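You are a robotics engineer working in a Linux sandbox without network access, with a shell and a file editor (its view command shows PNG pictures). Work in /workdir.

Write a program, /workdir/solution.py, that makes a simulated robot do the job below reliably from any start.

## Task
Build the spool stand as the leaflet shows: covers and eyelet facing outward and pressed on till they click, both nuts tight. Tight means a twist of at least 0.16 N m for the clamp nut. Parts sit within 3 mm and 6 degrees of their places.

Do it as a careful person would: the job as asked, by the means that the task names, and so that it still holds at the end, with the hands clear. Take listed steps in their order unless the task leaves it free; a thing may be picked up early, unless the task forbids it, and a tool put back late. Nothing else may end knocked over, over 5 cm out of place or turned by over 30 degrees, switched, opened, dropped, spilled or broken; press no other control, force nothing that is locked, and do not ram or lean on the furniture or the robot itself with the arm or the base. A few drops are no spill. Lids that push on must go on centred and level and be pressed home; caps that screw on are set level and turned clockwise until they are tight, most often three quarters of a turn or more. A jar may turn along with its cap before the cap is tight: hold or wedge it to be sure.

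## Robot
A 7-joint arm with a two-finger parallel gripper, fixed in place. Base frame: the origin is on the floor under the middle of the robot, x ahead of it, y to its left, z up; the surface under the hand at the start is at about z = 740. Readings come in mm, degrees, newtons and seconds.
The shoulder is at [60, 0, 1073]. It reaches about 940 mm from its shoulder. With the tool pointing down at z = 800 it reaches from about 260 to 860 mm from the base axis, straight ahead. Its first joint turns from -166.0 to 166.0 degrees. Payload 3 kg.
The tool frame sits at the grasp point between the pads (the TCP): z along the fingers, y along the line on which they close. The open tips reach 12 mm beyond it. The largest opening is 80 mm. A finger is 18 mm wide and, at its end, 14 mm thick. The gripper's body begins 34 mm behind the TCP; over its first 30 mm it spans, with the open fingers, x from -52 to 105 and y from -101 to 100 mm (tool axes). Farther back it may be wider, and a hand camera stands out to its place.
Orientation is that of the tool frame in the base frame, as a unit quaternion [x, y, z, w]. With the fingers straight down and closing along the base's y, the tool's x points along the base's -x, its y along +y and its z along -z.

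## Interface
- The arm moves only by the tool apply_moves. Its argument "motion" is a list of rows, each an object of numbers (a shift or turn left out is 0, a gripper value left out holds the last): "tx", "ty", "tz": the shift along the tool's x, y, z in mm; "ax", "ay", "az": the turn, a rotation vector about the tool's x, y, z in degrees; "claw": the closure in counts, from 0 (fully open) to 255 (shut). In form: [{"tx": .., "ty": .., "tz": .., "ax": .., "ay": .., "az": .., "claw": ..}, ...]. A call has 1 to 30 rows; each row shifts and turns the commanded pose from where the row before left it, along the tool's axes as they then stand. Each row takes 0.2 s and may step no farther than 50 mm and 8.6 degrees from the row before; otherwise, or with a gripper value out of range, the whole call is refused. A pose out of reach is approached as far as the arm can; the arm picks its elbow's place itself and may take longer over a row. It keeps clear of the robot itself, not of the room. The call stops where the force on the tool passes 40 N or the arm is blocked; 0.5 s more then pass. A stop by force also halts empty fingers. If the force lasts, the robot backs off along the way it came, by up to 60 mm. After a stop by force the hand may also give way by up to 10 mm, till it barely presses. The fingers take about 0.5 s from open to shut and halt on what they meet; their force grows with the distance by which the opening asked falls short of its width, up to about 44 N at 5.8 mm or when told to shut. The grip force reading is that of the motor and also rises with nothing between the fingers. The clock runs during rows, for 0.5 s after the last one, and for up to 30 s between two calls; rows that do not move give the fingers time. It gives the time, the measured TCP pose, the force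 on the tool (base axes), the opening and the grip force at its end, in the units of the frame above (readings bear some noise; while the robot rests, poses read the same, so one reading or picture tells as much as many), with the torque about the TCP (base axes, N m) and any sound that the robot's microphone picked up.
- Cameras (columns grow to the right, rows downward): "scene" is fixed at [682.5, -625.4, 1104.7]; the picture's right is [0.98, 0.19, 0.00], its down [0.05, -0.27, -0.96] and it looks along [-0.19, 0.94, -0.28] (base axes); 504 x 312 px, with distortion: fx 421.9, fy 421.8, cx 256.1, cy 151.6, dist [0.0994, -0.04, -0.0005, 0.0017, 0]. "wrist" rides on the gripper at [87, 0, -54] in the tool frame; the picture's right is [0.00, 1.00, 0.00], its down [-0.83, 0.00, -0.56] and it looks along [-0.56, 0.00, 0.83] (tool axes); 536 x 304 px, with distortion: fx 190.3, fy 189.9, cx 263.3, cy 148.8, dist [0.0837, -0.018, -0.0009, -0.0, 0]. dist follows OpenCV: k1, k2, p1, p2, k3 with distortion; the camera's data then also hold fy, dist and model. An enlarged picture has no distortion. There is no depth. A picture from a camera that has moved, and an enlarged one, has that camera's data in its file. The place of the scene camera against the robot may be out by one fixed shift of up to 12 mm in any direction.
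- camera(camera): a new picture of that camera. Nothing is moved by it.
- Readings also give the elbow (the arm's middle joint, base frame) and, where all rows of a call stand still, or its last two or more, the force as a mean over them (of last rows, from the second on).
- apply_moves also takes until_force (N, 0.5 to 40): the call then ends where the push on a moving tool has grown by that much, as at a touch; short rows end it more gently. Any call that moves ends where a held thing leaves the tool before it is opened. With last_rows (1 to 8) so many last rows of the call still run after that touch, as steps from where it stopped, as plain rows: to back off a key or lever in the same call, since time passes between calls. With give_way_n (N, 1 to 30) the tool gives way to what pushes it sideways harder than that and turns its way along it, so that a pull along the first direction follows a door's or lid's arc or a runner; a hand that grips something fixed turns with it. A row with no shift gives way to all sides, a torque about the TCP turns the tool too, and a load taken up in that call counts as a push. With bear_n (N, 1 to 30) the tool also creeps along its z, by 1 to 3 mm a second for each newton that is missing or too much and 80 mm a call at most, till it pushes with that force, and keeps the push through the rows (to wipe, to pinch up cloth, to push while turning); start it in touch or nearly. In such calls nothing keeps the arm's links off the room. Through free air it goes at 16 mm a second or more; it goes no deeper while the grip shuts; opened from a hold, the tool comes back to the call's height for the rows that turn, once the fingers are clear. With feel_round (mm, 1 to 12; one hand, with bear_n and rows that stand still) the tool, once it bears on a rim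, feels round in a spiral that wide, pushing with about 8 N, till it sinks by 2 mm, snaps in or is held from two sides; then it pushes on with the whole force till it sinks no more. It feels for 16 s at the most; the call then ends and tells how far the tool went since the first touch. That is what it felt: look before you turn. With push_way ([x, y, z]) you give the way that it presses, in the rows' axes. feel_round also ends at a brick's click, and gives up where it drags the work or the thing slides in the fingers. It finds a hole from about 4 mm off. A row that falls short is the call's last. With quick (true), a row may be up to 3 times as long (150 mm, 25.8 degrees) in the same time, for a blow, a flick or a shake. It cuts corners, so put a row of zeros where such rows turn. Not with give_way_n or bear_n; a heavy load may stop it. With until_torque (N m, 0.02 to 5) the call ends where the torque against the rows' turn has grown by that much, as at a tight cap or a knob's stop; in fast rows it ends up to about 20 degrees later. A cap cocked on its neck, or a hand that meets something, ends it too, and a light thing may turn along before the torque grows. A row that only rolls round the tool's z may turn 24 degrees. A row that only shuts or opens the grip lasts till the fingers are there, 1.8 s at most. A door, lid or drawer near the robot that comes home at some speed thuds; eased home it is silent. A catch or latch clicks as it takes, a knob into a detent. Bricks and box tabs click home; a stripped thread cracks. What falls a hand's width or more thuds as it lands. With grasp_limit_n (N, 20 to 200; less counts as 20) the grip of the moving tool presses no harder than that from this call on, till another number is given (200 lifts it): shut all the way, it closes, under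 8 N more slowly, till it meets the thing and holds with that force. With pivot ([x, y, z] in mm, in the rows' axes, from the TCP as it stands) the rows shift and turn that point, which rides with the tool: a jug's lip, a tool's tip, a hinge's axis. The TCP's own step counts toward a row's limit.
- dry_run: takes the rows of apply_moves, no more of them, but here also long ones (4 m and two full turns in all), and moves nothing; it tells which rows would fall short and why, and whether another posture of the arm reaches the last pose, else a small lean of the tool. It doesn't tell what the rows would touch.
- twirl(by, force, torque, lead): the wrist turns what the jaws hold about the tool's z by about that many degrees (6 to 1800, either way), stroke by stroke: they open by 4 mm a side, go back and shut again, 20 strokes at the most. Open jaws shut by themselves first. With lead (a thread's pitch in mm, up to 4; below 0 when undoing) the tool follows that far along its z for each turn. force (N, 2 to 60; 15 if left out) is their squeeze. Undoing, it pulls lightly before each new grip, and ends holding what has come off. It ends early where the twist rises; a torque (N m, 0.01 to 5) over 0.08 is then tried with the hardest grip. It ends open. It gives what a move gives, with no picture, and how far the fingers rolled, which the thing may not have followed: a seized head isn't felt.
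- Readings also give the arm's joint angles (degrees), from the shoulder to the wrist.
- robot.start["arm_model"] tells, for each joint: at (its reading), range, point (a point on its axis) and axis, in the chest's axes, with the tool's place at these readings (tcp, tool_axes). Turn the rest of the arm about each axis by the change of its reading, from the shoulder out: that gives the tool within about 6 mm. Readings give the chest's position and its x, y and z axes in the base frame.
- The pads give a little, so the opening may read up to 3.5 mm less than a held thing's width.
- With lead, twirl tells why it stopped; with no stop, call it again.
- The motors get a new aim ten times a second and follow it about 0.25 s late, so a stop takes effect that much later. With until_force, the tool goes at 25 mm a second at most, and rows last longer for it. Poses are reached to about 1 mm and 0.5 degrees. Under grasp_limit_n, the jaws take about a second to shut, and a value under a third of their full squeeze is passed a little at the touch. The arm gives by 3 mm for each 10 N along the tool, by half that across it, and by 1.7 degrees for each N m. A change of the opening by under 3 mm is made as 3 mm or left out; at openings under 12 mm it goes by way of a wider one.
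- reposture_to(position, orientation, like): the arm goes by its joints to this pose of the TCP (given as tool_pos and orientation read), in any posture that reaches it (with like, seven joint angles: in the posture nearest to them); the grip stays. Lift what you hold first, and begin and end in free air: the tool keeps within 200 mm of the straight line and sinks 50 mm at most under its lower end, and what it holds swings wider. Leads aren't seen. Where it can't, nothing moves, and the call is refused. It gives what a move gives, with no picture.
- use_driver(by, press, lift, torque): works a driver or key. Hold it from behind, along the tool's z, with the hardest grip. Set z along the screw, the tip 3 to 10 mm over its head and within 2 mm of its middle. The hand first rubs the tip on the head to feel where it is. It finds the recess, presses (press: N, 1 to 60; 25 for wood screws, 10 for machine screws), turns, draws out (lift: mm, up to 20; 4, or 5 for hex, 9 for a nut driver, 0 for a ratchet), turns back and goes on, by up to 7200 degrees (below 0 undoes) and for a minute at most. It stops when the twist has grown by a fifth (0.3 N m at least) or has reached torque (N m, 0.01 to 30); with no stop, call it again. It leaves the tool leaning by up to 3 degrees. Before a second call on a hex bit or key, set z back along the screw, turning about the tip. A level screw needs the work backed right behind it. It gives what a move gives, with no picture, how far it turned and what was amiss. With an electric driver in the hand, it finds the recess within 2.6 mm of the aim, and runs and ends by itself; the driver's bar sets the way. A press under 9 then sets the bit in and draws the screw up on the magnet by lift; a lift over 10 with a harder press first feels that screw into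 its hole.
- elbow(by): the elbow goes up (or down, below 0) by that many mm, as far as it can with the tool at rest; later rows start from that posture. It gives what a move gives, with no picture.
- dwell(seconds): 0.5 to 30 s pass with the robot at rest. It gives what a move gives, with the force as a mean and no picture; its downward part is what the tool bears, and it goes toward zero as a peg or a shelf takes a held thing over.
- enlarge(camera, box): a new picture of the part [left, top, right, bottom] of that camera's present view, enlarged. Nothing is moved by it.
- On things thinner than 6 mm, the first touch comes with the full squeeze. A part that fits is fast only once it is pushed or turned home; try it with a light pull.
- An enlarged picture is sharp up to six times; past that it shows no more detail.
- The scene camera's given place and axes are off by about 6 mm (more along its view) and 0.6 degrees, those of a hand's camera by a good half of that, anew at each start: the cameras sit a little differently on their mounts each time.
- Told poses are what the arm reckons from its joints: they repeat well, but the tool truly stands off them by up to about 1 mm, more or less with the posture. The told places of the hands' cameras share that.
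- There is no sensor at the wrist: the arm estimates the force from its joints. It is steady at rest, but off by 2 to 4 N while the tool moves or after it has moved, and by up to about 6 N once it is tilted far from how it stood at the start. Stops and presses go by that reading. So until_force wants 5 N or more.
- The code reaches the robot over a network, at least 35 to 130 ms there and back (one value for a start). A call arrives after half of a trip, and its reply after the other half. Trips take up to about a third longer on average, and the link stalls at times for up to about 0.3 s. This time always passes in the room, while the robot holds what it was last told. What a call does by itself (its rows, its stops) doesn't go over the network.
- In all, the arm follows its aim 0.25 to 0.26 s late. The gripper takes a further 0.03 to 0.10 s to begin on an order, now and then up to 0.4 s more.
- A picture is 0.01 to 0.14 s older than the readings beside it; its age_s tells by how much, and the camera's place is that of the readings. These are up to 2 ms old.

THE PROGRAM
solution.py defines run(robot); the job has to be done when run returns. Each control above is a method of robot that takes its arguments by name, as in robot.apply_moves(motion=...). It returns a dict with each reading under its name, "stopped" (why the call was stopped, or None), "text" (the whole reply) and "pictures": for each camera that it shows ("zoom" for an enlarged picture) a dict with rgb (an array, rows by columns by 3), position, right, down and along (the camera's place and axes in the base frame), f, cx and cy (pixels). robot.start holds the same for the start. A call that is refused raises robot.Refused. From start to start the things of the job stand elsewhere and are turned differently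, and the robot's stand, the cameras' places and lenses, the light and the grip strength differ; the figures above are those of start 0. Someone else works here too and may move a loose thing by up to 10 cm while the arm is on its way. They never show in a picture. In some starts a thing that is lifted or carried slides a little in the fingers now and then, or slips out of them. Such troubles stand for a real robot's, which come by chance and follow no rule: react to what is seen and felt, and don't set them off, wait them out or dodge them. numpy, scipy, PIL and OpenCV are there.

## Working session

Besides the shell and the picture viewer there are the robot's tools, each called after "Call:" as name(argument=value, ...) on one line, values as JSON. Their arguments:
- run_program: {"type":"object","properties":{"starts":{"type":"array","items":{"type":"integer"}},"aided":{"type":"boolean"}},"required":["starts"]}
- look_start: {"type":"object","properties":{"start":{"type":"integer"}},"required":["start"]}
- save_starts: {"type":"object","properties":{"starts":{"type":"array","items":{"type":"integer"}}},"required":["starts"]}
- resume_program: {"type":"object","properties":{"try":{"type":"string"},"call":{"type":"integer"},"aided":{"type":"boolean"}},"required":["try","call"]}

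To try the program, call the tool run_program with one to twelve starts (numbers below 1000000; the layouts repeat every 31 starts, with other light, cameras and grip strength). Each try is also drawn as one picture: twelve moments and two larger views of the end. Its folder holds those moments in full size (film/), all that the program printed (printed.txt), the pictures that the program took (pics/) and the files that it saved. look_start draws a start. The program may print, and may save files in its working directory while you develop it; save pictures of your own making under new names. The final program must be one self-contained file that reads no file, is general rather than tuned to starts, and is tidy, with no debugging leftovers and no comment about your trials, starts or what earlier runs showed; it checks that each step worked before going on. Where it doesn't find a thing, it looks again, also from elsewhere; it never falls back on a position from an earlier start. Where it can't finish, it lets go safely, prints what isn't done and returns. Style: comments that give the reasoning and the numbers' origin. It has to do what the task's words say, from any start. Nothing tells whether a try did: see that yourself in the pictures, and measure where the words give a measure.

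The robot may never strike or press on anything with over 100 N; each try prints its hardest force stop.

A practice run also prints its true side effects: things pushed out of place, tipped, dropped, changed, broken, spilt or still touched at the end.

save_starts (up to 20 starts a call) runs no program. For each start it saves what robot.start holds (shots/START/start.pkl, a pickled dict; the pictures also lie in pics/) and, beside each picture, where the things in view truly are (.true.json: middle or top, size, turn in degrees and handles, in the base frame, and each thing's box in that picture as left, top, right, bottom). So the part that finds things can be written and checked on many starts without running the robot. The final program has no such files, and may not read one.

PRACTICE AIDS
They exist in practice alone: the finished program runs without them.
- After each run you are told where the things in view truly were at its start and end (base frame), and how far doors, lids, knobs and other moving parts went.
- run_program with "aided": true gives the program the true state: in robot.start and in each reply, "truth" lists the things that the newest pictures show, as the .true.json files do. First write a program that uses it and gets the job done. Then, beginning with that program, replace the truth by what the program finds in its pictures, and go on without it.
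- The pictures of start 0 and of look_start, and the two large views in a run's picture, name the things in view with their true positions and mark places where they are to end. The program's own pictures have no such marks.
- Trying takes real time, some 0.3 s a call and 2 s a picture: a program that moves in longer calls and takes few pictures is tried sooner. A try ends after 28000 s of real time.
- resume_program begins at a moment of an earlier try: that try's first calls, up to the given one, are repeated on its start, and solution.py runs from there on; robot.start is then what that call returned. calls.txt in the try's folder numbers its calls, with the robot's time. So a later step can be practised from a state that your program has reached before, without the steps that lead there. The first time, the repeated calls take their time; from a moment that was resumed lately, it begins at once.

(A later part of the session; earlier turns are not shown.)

View /workdir/pics/a.png

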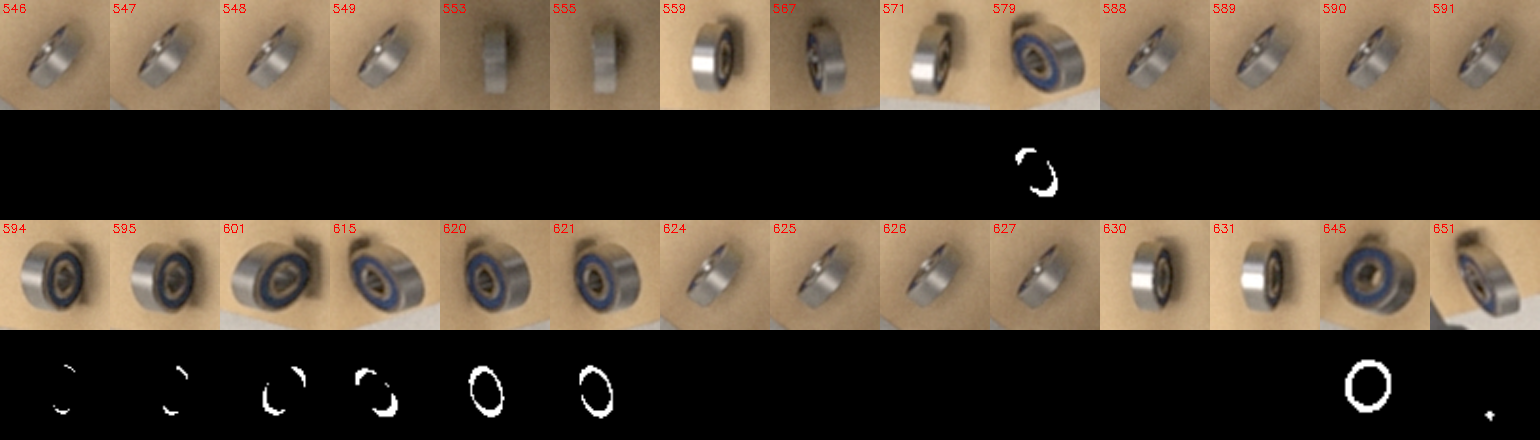

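```bash
cd /workdir/dev; mkdir -p bak3; cp *.py bak3/; wc -l *.py; cat a_geom.py b_shapes.py
```

```text
   184 a_geom.py
   102 b_shapes.py
    11 build.py
   179 c_view.py
     2 cfg.py
   160 d_arm.py
    50 e1.py
    38 e2.py
    19 e3.py
     6 e4.py
    10 e5.py
   302 e_find.py
     3 ed.py
   144 f_kinds.py
   186 g_plan.py
   372 h_cell.py
   224 i_hand.py
   327 j_job.py
    12 k_run.py
     8 mk.py
   152 old_arm.py
    23 rect.py
    15 t1.py
    15 t10.py
    13 t11.py
    18 t12.py
    17 t13.py
    17 t14.py
     7 t2.py
    11 t3.py
    15 t4.py
    20 t5.py
    30 t6.py
    42 t7.py
    12 t8.py
    12 t9.py
    15 t_bench.py
    30 t_col.py
    50 t_dims.py
    31 t_dims2.py
    24 t_find.py
    20 t_find2.py
    23 t_find3.py
     7 t_grasps.py
    13 t_ik.py
    24 t_lib.py
     5 t_m.py
    17 t_plan.py
    19 t_shapes0.py
    24 t_state.py
     9 tr.py
    22 x0.py
    16 x1.py
    17 x2.py
    19 x3.py
    35 x4.py
    41 x_lib.py
    61 z_dev.py
  3280 total
import collections
import contextlib
import functools
import itertools

import cv2
import numpy as np
from scipy import ndimage
from scipy.spatial import ConvexHull
from scipy.spatial.transform import Rotation

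X, Y, Z = np.eye(3)


# ---------------------------------------------------------------- geometry
# A pose is a 4 x 4 matrix; lengths are in mm and angles in degrees.

def unit(v):
    v = np.asarray(v, float)
    return v / np.linalg.norm(v, axis=-1, keepdims=True)


def turn(axis, degrees):
    return Rotation.from_rotvec(np.asarray(axis, float) * degrees, degrees=True).as_matrix()


def pose(R=None, p=(0, 0, 0)):
    T = np.eye(4)
    if R is not None:
        T[:3, :3] = R
    T[:3, 3] = p
    return T


def axes(x=None, y=None, z=None):
    """The rotation that has the two given axes."""
    x = np.cross(y, z) if x is None else x
    y = np.cross(z, x) if y is None else y
    return np.column_stack([unit(x), unit(y), unit(np.cross(x, y))])


def inverse(T):
    return pose(T[:3, :3].T, -T[:3, :3].T @ T[:3, 3])


def apply(T, points):
    return np.asarray(points, float) @ T[:3, :3].T + T[:3, 3]


def shifted(T, by):
    return pose(T[:3, :3], T[:3, 3] + by)


def turned(T, R, about):
    return pose(R @ T[:3, :3], about + R @ (T[:3, 3] - about))


def rotation_vector(R):
    return Rotation.from_matrix(R).as_rotvec(degrees=True)


def swing(A, B):
    """The angle that turns one pose into the other."""
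    return np.linalg.norm(rotation_vector(A[:3, :3] @ B[:3, :3].T))


def angle_between(a, b):
    return np.degrees(np.arccos(np.clip(unit(a) @ unit(b), -1, 1)))


def heading(v):
    return np.degrees(np.arctan2(v[1], v[0]))


def level(v):
    return unit([v[0], v[1], 0])


def wrap(degrees):
    return (degrees + 180) % 360 - 180


def box(x, y, z):
    return np.array(list(itertools.product(x, y, z)), float)


def prism(outline, z):
    return np.array([(x, y, h) for x, y in outline for h in z], float)


def circle(centre, radius, count):
    a = (np.arange(count) + 0.5) * 2 * np.pi / count
    return np.asarray(centre, float) + radius * np.column_stack([np.cos(a), np.sin(a), 0 * a])


class Shape:
    """A rigid thing made of convex blocks and of rods along its own z.

    blocks: corner lists. rods: (x, y, radius, z0, z1). rings: (x, y, radius, z), further
    circles that show on a face, such as the mouths of holes. The shape knows its true edges
    (for fitting it to pictures) and its solid (for hidden lines and for clearances).
    """

    def __init__(self, blocks=(), rods=(), rings=(), step=2.0, skip=None):
        self.rods = list(rods)
        self.corners = list(blocks) + [
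            np.vstack([circle((x, y, z), r, 16) for z in (z0, z1)]) for x, y, r, z0, z1 in rods]
        hulls = [ConvexHull(c) for c in self.corners]
        faces = [np.unique(h.equations.round(6), axis=0) for h in hulls]
        self.planes = np.vstack(faces)
        self.first = np.cumsum([0] + [len(f) for f in faces[:-1]])
        points, along = [], []
        for hull in hulls[:len(blocks)]:
            for a, b in self._creases(hull):
                n = max(1, round(np.linalg.norm(b - a) / step))
                points += [a + (b - a) * (k + 0.5) / n for k in range(n)]
                along += [unit(b - a)] * n
        rims = [(x, y, r, z) for x, y, r, z0, z1 in rods for z in (z0, z1)]
        points, along = self._with_circles(points, along, rims, step)
        keep = self._on_edge(points, along)
        self.points, self.along = self._with_circles(points[keep], along[keep], rings, step)
        if skip:
            keep = ~skip(self.points)
            self.points, self.along = self.points[keep], self.along[keep]
        self.step = step
        self.hull = np.vstack(self.corners)
        self.middle = (self.hull.min(0) + self.hull.max(0)) / 2
        self.radius = np.linalg.norm(self.hull - self.middle, axis=1).max()

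    @staticmethod
    def _creases(hull):
        for i, (tri, others) in enumerate(zip(hull.simplices, hull.neighbors)):
            for k, j in enumerate(others):
                if j > i and hull.equations[i, :3] @ hull.equations[j, :3] < 0.9:
                    yield hull.points[np.delete(tri, k)]

    @staticmethod
    def _with_circles(points, along, circles, step):
        points, along = list(points), list(along)
        for x, y, r, z in circles:
            ring = circle((0, 0, 0), 1, max(16, round(2 * np.pi * r / step)))
            points += list(ring * r + (x, y, z))
            along += list(np.cross(Z, ring))
        return np.array(points), np.array(along)

    def _on_edge(self, points, along):
        """Drops the seams where two blocks join flush, and edges that are buried."""
        u = unit(np.cross(along, (0.31, 0.57, 0.76)))
        v = np.cross(along, u)
        ring = circle((0, 0, 0), 0.45, 24)
        inside = sum((self.distance(points + a * u + b * v) < 0).astype(int) for a, b, _ in ring)
        return (abs(inside - 12) > 1) & (inside < 21)

    def distance(self, points):
        """Distance to the solid (a little short off corners); below 0 inside it."""
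        d = points @ self.planes[:, :3].T + self.planes[:, 3]
        return np.maximum.reduceat(d, self.first, axis=1).min(1)

    def hides(self, eye, points, grow=-0.12):
        """Which of the points the solid hides from the eye (all in the shape's own frame)."""
        start = points @ self.planes[:, :3].T + self.planes[:, 3] - grow
        rate = (eye - points) @ self.planes[:, :3].T
        rate[abs(rate) < 1e-9] = 1e-9
        t = -start / rate
        enter = np.maximum.reduceat(np.where(rate < 0, t, 0), self.first, axis=1)
        leave = np.minimum.reduceat(np.where(rate > 0, t, 1), self.first, axis=1)
        return (np.maximum(enter, 0) < np.minimum(leave, 1)).any(1)

    def edges(self, eye):
        """Points on the edges and outlines that the eye sees, with their directions."""
        points, along = [self.points], [self.along]
        for x, y, r, z0, z1 in self.rods:
            to_eye = eye[:2] - (x, y)
            far = np.linalg.norm(to_eye)
            n = round((z1 - z0) / self.step)
            if far > 2 * r and n > 1:
                z = z0 + (z1 - z0) * (np.arange(n) + 0.5) / n
                for side in (-1, 1):
                    a = np.arctan2(to_eye[1], to_eye[0]) + side * np.arccos(r / far)
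                    points.append(np.outer(z, Z) + (x + r * np.cos(a), y + r * np.sin(a), 0))
                    along.append(np.tile(Z, (n, 1)))
        points, along = np.vstack(points), np.vstack(along)
        seen = ~self.hides(eye, points)
        return points[seen], along[seen]
from a_geom import *  # build:drop


# ---------------------------------------------------------------- the things
# All sizes were measured by fitting these models to enlarged pictures (to about 0.2 mm).
# A part's own frame is that of the part lying face up: x along it, z out of its face, and y
# the way that points up once it is built in.

def mirrored(blocks):
    return list(blocks) + [b * (-1, 1, 1) for b in blocks]


def side_plate(y, thick):
    """The outline that rails and covers share: two lobes, and a notch for the bar between."""
    z = (0, thick)
    slope = [(8.6, y + 13.2), (30.2, y + 13.2), (30.2, y + 33.4), (8.6, y + 20.4)]
    return mirrored([box((30.2, 57), (y, y + 35.3), z), prism(slope, z)]) + [
        box((-30.2, 30.2), (y, y + 13.2), z)]


def socket(x, y, a, b):
    """A pocket of 2a by 2b on the base: walls of 4 mm, with a 1.2 mm chamfer at the mouth."""
    wall = [(0, 8), (4, 8), (4, 20), (1.2, 20), (0, 18.8)]
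    return [np.array([(x + (i * (a + d)), y + j * (b + d), z) for d, z in wall for i, j in side])
            for side in (((1, 1), (1, -1)), ((-1, 1), (-1, -1)),
                         ((1, 1), (-1, 1)), ((1, -1), (-1, -1)))]


def rounded(a, b, r):
    return [(i * (a - r + r * np.cos(t)), j * (b - r + r * np.sin(t)))
            for i in (-1, 1) for j in (-1, 1) for t in np.linspace(0, np.pi / 2, 6)]


TABLE = 740    # the task's figure
PIN_X, PIN_Y, PIN_TIP = 42, 33.9, 18    # the rail's pins
SLOT_X, POST_X, SOCKET_Y = 28.35, 68, -82.1
PLATE, SHOULDER, STUD_TOP = 8, 34.3, 54.4    # heights on the base
BOARD_THICK, FIXTURE = 8, 9    # a board, and the tallest rest on it

BASE = Shape(
    [prism(rounded(85, 100, 12), (0, PLATE))] + socket(SLOT_X, 0, 7.3, 30.4)
    + socket(-SLOT_X, 0, 7.3, 30.4) + socket(0, SOCKET_Y, 8.4, 5.4),
    [(s * POST_X, 0, *rod) for s in (-1, 1)
     for rod in ((6.05, PLATE, SHOULDER), (2.9, SHOULDER, STUD_TOP - 0.4))], step=3)
SOCKET = Shape(socket(0, SOCKET_Y, 8.4, 5.4))
RAIL = Shape(
    side_plate(12.4, 4.8) + [box((-30, 30), (0.2, 12.1), (0, 13.9)),
                             box((-28, 28), (12.1, 23.9), (0, 13.3))],
    [(s * PIN_X, PIN_Y, 3.85, 4.8, PIN_TIP - 1) for s in (-1, 1)],
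    [(s * PIN_X, PIN_Y, 2.9, PIN_TIP) for s in (-1, 1)])
COVER = Shape(side_plate(0, 5), [(s * PIN_X, 21.5, 7.95, 5, 7.5) for s in (-1, 1)],
              [(s * PIN_X, 21.5, 4.6, 0) for s in (-1, 1)])
COVER_HOLES = Shape(side_plate(0, 5), rings=[(s * PIN_X, 21.5, 4.6, 0) for s in (-1, 1)], step=1,
                    skip=lambda p: np.hypot(abs(p[:, 0]) - PIN_X, p[:, 1] - 21.5) > 5)
# Only its ends show where the bar is lengthwise, so its long edges are mostly left out.
BAR = Shape([box((-79, 79), (-7.9, 7.9), (0, 8))],
            rings=[(s * POST_X, 0, 3.6, z) for s in (-1, 1) for z in (0, 8)], step=1,
            skip=lambda p: (abs(p[:, 0]) < 63) & (abs(p[:, 0]) % 7 > 1))
GUIDE = Shape([box((-8, 8), (0.3, 12), (0.1, 10)), box((-10.9, 10.9), (12, 36), (0.1, 10))],
              [(0, 45, 11.9, 0.1, 9.85)], [(0, 45, 6.2, 10), (0, 45, 2, 0)], step=1.3)
GUIDE_MOUTH = Shape([box((-10.9, 10.9), (12, 57), (0.1, 9.9))], rings=[(0, 45, 6.2, 10)], step=1,
                    skip=lambda p: p[:, 2] < 9.95)
EYELET = Shape(rods=[(0, 0, 4.9, 0.3, 7.1), (0, 0, 7.93, 7.1, 15.8)],
               rings=[(0, 0, 3.46, 16)], step=1)
NUT = Shape(rods=[(0, 0, 7, 0, 3), (0, 0, 11.75, 3, 13)],
            rings=[(0, 0, 3.3, z) for z in (0, 13)], step=1)
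NUT_HOLE = Shape(rods=[(0, 0, 11.75, 0.1, 12.9)], rings=[(0, 0, 3.3, z) for z in (0, 13)], step=0.7,
                 skip=lambda p: np.hypot(p[:, 0], p[:, 1]) > 4)
BEARING = Shape(rods=[(0, 0, 11, 0.25, 6.75)],
                rings=[(0, 0, r, z) for r in (9.26, 5.72) for z in (0, 7)], step=1)
BOARD = Shape([box((-130, 130), (-150, 150), (0, BOARD_THICK))], step=8)
LEAFLET = Shape([np.array([(x, y + d, z) for x in (-210, 210) for y, z in ((0, 0), (135, 265))
                           for d in (0, 2)])], step=8)

# The hand in the tool frame: the figures of the data sheet, filled in from pictures of it.
TIP, PAD, FINGER = 12.4, 8.75, 14.7    # beyond the TCP; half the pad's width; the tip's thickness
PAD_OUTLINE = (PAD - 2.5, TIP), (PAD, TIP - 2.5), (PAD, -5.5)


def finger_blocks(opening):
    w = opening / 2
    tip = [(s * x, w + y, z) for x, z in PAD_OUTLINE for s in (-1, 1) for y in (0, FINGER)]
    shank = [(s * x, w + y, z) for s in (-1, 1) for x, y, z in (
        (PAD, 8, -5.5), (PAD, FINGER, -5.5), (10, 26, -22.5), (10.5, 26, -34), (10.5, 11, -34))]
    return [np.array(b) * (1, s, 1) for b in (tip, shank) for s in (-1, 1)]


@functools.lru_cache(None)
def fingers(opening):
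    return Shape(finger_blocks(opening), step=4)


# Body, the box at its back, the camera, and the flange and wrist above them.
HAND = Shape([
    np.vstack([box((-x, x), (-y, y), (z,)) for x, y, z in (
        (18, 96, -34), (22, 102, -42), (31, 102, -110))]),
    box((-52, -28), (-16, 16), (-82, -44.5)),
    np.array([(x, y, z) for y in (-15, 15)
              for x, z in ((76, -63), (96, -50), (110, -71), (91, -84), (28, -95))]),
    box((-55, 55), (-100, 100), (-170, -110)), box((-55, 55), (-55, 55), (-280, -170))], step=11)
HAND_POINTS = box(range(-32, 97, 16), range(-96, 97, 16), range(-99, -34, 16))
HAND_POINTS = np.vstack([HAND.points, *HAND.corners, HAND_POINTS[HAND.distance(HAND_POINTS) < 0]])
```

```bash
cd /workdir/dev; cat c_view.py d_arm.py
```

```text
from a_geom import *  # build:drop


# ---------------------------------------------------------------- pictures

class View:
    """A picture without distortion. mount: the camera's true pose in its told frame."""

    def __init__(self, picture, mount=np.eye(4)):
        self.rgb = picture["rgb"]
        self.f = picture["f"]
        self.centre = np.array([picture["cx"], picture["cy"]])
        R = np.column_stack([picture["right"], picture["down"], picture["along"]])
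        self.told = pose(Rotation.from_matrix(R).as_matrix(), picture["position"])
        self.pose = self.told @ mount
        self.size = np.array(self.rgb.shape[1::-1])
        # The logarithm lifts the edges of black parts to the level of those of bright ones.
        # A shadow then changes all colours alike, so changes of tint are made to count more.
        tone = cv2.GaussianBlur(np.log(self.rgb.astype(np.float32) + 25) * 90, (0, 0), 0.8)
        grey = tone.mean(2, keepdims=True)
        self.tone = grey + 2.5 * (tone - grey)
        self.screens = []
        self.open = np.ones(self.rgb.shape[:2], np.uint8)

    def add_screen(self, shape, T, grow):
        """Notes a thing that stands in front of whatever is looked for."""
        self.screens.append((shape, T, grow))
        for corners in shape.corners:
            outline = cv2.convexHull(self.project(apply(T, corners)).round().astype(np.int32))
            cv2.fillConvexPoly(self.open, outline, 0)
            width = 2 * grow * self.scale(apply(T, corners).mean(0))
            cv2.polylines(self.open, [outline], True, 0, int(np.clip(width, 1, 60)))

    def scale(self, point):
        return self.f / max(apply(inverse(self.pose), point)[2], 1)

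    @property
    def eye(self):
        return self.pose[:3, 3]

    def project(self, points):
        local = apply(inverse(self.pose), points)
        return self.centre + self.f * local[..., :2] / np.maximum(local[..., 2:], 1)

    def inside(self, pixels, border=0):
        return ((pixels >= border) & (pixels <= self.size - 1 - border)).all(-1)

    def on_plane(self, pixels, z):
        rays = np.insert((np.asarray(pixels, float) - self.centre) / self.f, 2, 1, axis=-1)
        rays = rays @ self.pose[:3, :3].T
        return self.eye + rays * (z - self.eye[2]) / rays[..., 2:]

    def sample(self, image, pixels):
        pixels = pixels.astype(np.float32)
        return cv2.remap(image, pixels[..., 0], pixels[..., 1], cv2.INTER_LINEAR,
                         borderMode=cv2.BORDER_REPLICATE)

    def visible_edges(self, shape, T, screens=()):
        """The shape's edge points that should show, and the edges' normals in the picture."""
        local, along = shape.edges(apply(inverse(T), self.eye))
        points = apply(T, local)
        pixels = self.project(points)
        run = self.project(apply(T, local + 0.1 * along)) - pixels
        scale = self.f / np.linalg.norm(points - self.eye, axis=1)
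        keep = self.inside(pixels, 3) & (np.linalg.norm(run, axis=1) > 0.03 * scale)
        for other, place, grow in list(screens) + self.screens:
            if keep.any():
                back = inverse(place)
                keep[keep] = ~other.hides(apply(back, self.eye), apply(back, points[keep]), grow)
        return local[keep], pixels[keep], unit(run[keep]) @ np.array([[0, 1], [-1, 0]])

    def find_edges(self, pixels, normals, reach):
        """For each point, the offset along its normal to the likeliest edge, and its contrast."""
        n = int(np.ceil(reach)) + 2
        steps = np.arange(-n, n + 1)
        line = pixels[:, None] + steps[:, None] * normals[:, None]
        aside = 1.5 * normals[:, None, ::-1] * (1, -1)
        profile = sum(self.sample(self.tone, line + k * aside) for k in (-1, 0, 1)) / 3
        slope = np.linalg.norm(profile[:, 2:] - profile[:, :-2], axis=2) / 2
        before, here, after = slope[:, :-2], slope[:, 1:-1], slope[:, 2:]
        peak = (here >= before) & (here > after)
        offset = steps[2:-2] + 0.5 * (before - after) / np.minimum(before - 2 * here + after, -1e-6)
        merit = peak * here / (here + 12) * np.exp(-(np.where(peak, offset, 0) / reach) ** 2)
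        best = np.arange(len(pixels)), merit.argmax(1)
        return np.where(peak, offset, 0)[best], (here * peak)[best]

    def edge_field(self, blur):
        """Per pixel: twice the edges' direction as a vector of up to 1, and 1 where it is seen."""
        gx, gy = (cv2.Sobel(self.tone, cv2.CV_32F, k, 1 - k) / 8 for k in (1, 0))
        xx, yy, xy = (gx * gx).sum(2), (gy * gy).sum(2), (gx * gy).sum(2)
        field = np.dstack([yy - xx, -2 * xy]) / (xx + yy + 40)[..., None] * self.open[..., None]
        return np.dstack([cv2.GaussianBlur(field, (0, 0), blur), self.open]).astype(np.float32)

    def gradient(self, points, normals):
        """How far each point's image moves along its normal as the point moves (px per mm)."""
        local = apply(inverse(self.pose), points)
        depth = local[:, 2:]
        back = -(normals * local[:, :2]).sum(1, keepdims=True) / depth
        return (self.f / depth * np.hstack([normals, back])) @ self.pose[:3, :3].T


def scan(shape, rests, shifts, views, step, toll=0):
    """Tries each of the poses rests at each of the shifts, which lie step apart and cost toll.

    Returns the best place for each pose, those first whose edges the views bear out best.
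    """
    fields = [v.edge_field(max(1, 0.5 * step * v.scale(rests[0][:3, 3]))) for v in views]
    found = []
    for T in rests:
        total, seen, count = np.zeros(len(shifts)), np.zeros(len(shifts)), 0
        for view, field in zip(views, fields):
            local, along = shape.edges(apply(inverse(T), view.eye - shifts.mean(0)))
            some = np.linspace(0, len(local) - 1, min(len(local), 90)).astype(int)
            points = apply(T, local[some]) + shifts[:, None]
            pixels = view.project(points)
            run = unit(view.project(points + along[some] @ T[:3, :3].T) - pixels + 1e-9)
            twice = np.dstack([run[..., 0] ** 2 - run[..., 1] ** 2, 2 * run[..., 0] * run[..., 1]])
            here = view.sample(field, pixels) * view.inside(pixels)[..., None]
            total += (here[..., :2] * twice).sum((1, 2))
            seen += here[..., 2].sum(1)
            count += len(some)
        score = total / (seen + 0.2 * count) - toll
        found.append((score.max(), shifted(T, shifts[score.argmax()])))
    return [T for _, T in sorted(found, key=lambda f: -f[0])]


def grid(reach, step, R=np.eye(3)):
    """Level shifts, out to reach along the x and y of R."""
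    x, y = (np.arange(-(r // step), r // step + 1) * step for r in np.broadcast_to(reach, 2))
    return box(x, y, (0,)) @ R.T


def fit(shape, start, views, sigma, reaches=(3, 2, 1.2, 0.7, 0.5), screens=(), frame=np.eye(3)):
    """Moves the shape from start until its edges lie on those in the views.

    sigma: how far start may be off (mm along, then degrees about, the axes of frame).
    reaches: how far edges are sought in each round (mm).
    Returns the pose and the share of the edges that were found where the pose puts them.
    """
    both = np.kron(np.eye(2), frame)
    prior = both @ np.diag((np.asarray(sigma, float) * np.repeat([1, np.pi / 180], 3)) ** -2) @ both.T
    T, moved = start, np.zeros(6)
    for reach in reaches:
        centre = apply(T, shape.middle)
        normal, pull = prior.copy(), -prior @ moved
        for view in views:
            points, slope, miss, weight, _ = measure(view, shape, T, reach, screens)
            # In any picture all edges may seem 0.12 mm too far out or in, which isn't depth.
            swell = (slope * (points - centre)).sum(1, keepdims=True) / shape.radius
            rows = np.hstack([slope, np.cross(points - centre, slope), miss[:, None], swell])
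            sums = rows.T @ (rows * weight[:, None])
            sums -= np.outer(sums[7], sums[7]) / (sums[7, 7] + 0.12 ** -2)
            normal += sums[:6, :6]
            pull += sums[:6, 6]
        step = np.linalg.solve(normal, pull)
        moved += step
        T = shifted(turned(T, Rotation.from_rotvec(step[3:]).as_matrix(), centre), step[:3])
    return T, match(shape, T, views, screens)


def measure(view, shape, T, reach, screens=()):
    """Edge points, how their misses change with position, the misses (mm), weights and hits."""
    local, pixels, normals = view.visible_edges(shape, T, screens)
    points = apply(T, local)
    if len(points) < 6:
        return points[:0], points[:0], np.zeros(0), np.zeros(0), np.zeros(0, bool)
    scale = view.f / np.median(apply(inverse(view.pose), points)[:, 2])
    width = max(2.0, reach * scale)
    offset, contrast = view.find_edges(pixels, normals, width)
    # Neighbouring points share the model's errors, so each counts as good to 0.4 mm only.
    error = max(0.4, 0.7 / scale)
    weight = (contrast > 2.5) * contrast / (contrast + 8) / (1 + (offset / (0.35 * width)) ** 2)
    hits = (contrast > 2.5) & (abs(offset) < max(0.9, 0.3 * scale))
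    return points, view.gradient(points, normals) / scale, offset / scale, weight / error ** 2, hits


def match(shape, T, views, screens=()):
    hits = np.concatenate([measure(v, shape, T, 0.5, screens)[4] for v in views])
    return hits.mean() if len(hits) >= 20 else 0.0
from b_shapes import *  # build:drop


# ---------------------------------------------------------------- the arm

DOWN = np.diag([-1.0, 1, -1])


class Setback(Exception):
    """A move didn't go as planned; the step looks again and begins anew."""


def upright(yaw):
    """The tool pointing down, its camera looking out toward the heading yaw."""
    return turn(Z, yaw) @ DOWN


def lean_and_yaw(R):
    """Splits an orientation into a lean from the vertical (rotation vector) and a yaw."""
    axis = np.cross(-Z, R[:, 2])
    lean = axis * angle_between(-Z, R[:, 2]) / max(np.linalg.norm(axis), 1e-9)
    return lean, heading(-(turn(lean, -1) @ R)[:, 0])


def signed_angle(a, b, about):
    return np.degrees(np.arctan2((np.cross(a, b) * about).sum(-1), (a * b).sum(-1)))


class Reach:
    """How the arm stands, elbow up, at many tool poses at once; sizes from its told model."""

    def __init__(self, start):
        model = start["arm_model"]
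        chest = pose(np.array(start["chest axes"]).T, start["chest position"])
        points, hinges = apply(chest, model["point"]), unit(model["axis"]) @ chest[:3, :3].T
        tool = chest @ pose(np.array(model["tool_axes"]).T, model["tcp"])
        self.shoulder, elbow, wrist = points[1], points[3], points[5]
        self.upper, self.fore = (np.linalg.norm(elbow - p) for p in (self.shoulder, wrist))
        self.crank = np.radians(angle_between(wrist - elbow, hinges[4]))
        self.length = (tool[:3, 3] - wrist) @ tool[:3, 2]
        self.offset = np.linalg.norm(np.cross(tool[:3, 3] - wrist, tool[:3, 2]))
        # The last joint's angle is counted from the middle of its range.
        self.roll_middle, self.roll_limit = np.mean(model["range"][6]), np.ptp(model["range"][6]) / 2
        self.roll_zero = (model["at"][6] - self.roll_middle
                          - signed_angle(hinges[5], tool[:3, 1], tool[:3, 2]))

    def posture(self, poses):
        """The length that the arm has to spare, and the angles of the wrist's three joints."""
        z, y = poses[:, :3, 2], poses[:, :3, 1]
        hub = poses[:, :3, 3] - self.length * z - self.shoulder
        forearm = unit(hub * (1, 1, 0))
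        for _ in range(6):
            hinge = unit(np.cross(forearm, z) + 1e-9)
            wrist = hub - self.offset * np.cross(z, hinge)
            far, out = np.linalg.norm(wrist, axis=1), unit(wrist * (1, 1, 0))
            corner = (far ** 2 + self.fore ** 2 - self.upper ** 2) / (2 * far * self.fore)
            slope = np.arcsin(wrist[:, 2] / far) - np.arccos(np.clip(corner, -1, 1)) - self.crank
            forearm = unit(forearm + 2 * (out * np.cos(slope)[:, None] + np.outer(np.sin(slope), Z)))
        return (self.upper + self.fore - far, signed_angle(np.cross(Z, out), hinge, forearm),
                signed_angle(forearm, z, hinge), wrap(self.roll_zero + signed_angle(hinge, y, z)))

    def strain(self, poses):
        """0 for easy poses, 1 at a limit: arm straight or folded, wrist straight or wound up."""
        spare, twist, bend, roll = self.posture(np.reshape(poses, (-1, 4, 4)))
        return np.max([1 - (spare - 4) / 60, 1 - (spare - 4) / 15, (spare - 330) / 70,
                       (abs(twist) - 50) / 50, 1 - (bend - 14) / 20,
                       1 - (self.roll_limit - 12 - abs(roll)) / 25, 0 * spare], axis=0)


class Arm:
    """Moves the tool and keeps its newest readings."""

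    def __init__(self, robot):
        self.robot = robot
        self.reach = Reach(robot.start)
        self.clicks = 0
        self.read(robot.start)

    def read(self, reply):
        self.reply = reply
        self.pose = pose(Rotation.from_quat(reply["orientation"]).as_matrix(), reply["tool_pos"])
        self.force = np.array(reply["ft_force"])
        self.torque = np.array(reply["wrist_torque"])
        self.joints = np.array(reply["joint angles"])
        self.opening = reply["opening"]
        self.clicks += any(word in str(reply.get("heard")) for word in ("snap", "click"))
        NOTE(reply)  # build:dev
        return not reply["stopped"]

    @property
    def place(self):
        return self.pose[:3, 3]

    def send(self, rows, **options):
        for i in range(0, len(rows), 30):
            if not self.read(self.robot.apply_moves(motion=rows[i:i + 30], **options)):
                return False
        return True

    def follow(self, poses, step=45.0, opening=None, still=0, **options):
        """Goes through the poses in straight legs; False where the move was stopped.

        The rows are steps from the measured pose, so they also make up for its last error.
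        """
        rows, here = [], self.pose
        for goal in poses:
            shift = goal[:3, 3] - here[:3, 3]
            spin = rotation_vector(here[:3, :3].T @ goal[:3, :3])
            n = max(1, int(np.ceil(max(np.linalg.norm(shift) / step, np.linalg.norm(spin) / 8.3))))
            for k in range(n):
                local = (here[:3, :3] @ turn(spin, k / n)).T @ shift
                rows.append(dict(zip(("tx", "ty", "tz", "ax", "ay", "az"),
                                     map(float, np.r_[local, spin] / n))))
            here = goal
        if opening is not None:
            rows[0]["claw"] = self.counts(opening)
        return self.send(rows + [{"tz": 0}] * still, **options)

    def nudge(self, by, **options):
        """Shifts the commanded pose, whatever the tool lags behind it."""
        return self.follow([shifted(self.pose, by)], **options)

    def settle(self, goal, within=0.3):
        """Works off the up to 1 mm by which the joints' friction leaves the tool short.

        Full corrections only swing it from side to side, so each is a part of the error.
        """
        for share in (0.8, 0.6, 0.6, 0.5, 0.5, 0.5):
            shift = goal[:3, 3] - self.place
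            spin = rotation_vector(goal[:3, :3] @ self.pose[:3, :3].T)
            if np.linalg.norm(shift) < within and np.linalg.norm(spin) < within:
                break
            self.follow([pose(turn(spin, share) @ self.pose[:3, :3], self.place + share * shift)])

    @staticmethod
    def counts(opening):
        return int(np.clip(round(255 * (1 - opening / 80)), 0, 255))

    def jaws(self, opening, **options):
        self.send([{"claw": self.counts(opening)}], **options)
        return self.opening

    def sweep(self, start, goal, bow=0):
        """Poses from start to goal that turn the wrist the way round that its last joint allows.

        bow: how far the way curves in toward the robot.
        """
        (lean0, yaw0), (lean1, yaw1) = (lean_and_yaw(T[:3, :3]) for T in (start, goal))
        rolls = self.reach.posture(np.array([start, goal]))[3]
        now = self.joints[6] - self.reach.roll_middle
        rolls[0] = now + wrap(rolls[0] - now)
        a, b = (T[:3, 3] - self.reach.shoulder for T in (start, goal))
        needed = wrap(heading(b) - heading(a)) - (rolls[1] - rolls[0])
        spin = needed + wrap(yaw1 - yaw0 - needed)
        n = int(np.ceil(max((np.linalg.norm(b - a) + 3 * bow) / 40, 0.5,
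                            np.hypot(spin, np.linalg.norm(lean1 - lean0)) / 7.9)))
        return [pose(turn(lean0 + (lean1 - lean0) * t, 1) @ upright(yaw0 + spin * t),
                     start[:3, 3] + (b - a) * t - level(a + b) * bow * np.sin(np.pi * t) ** 0.5)
                for t in np.arange(1, n + 1) / (n + 1e-9)]
def NOTE(r): pass  # build:drop
```

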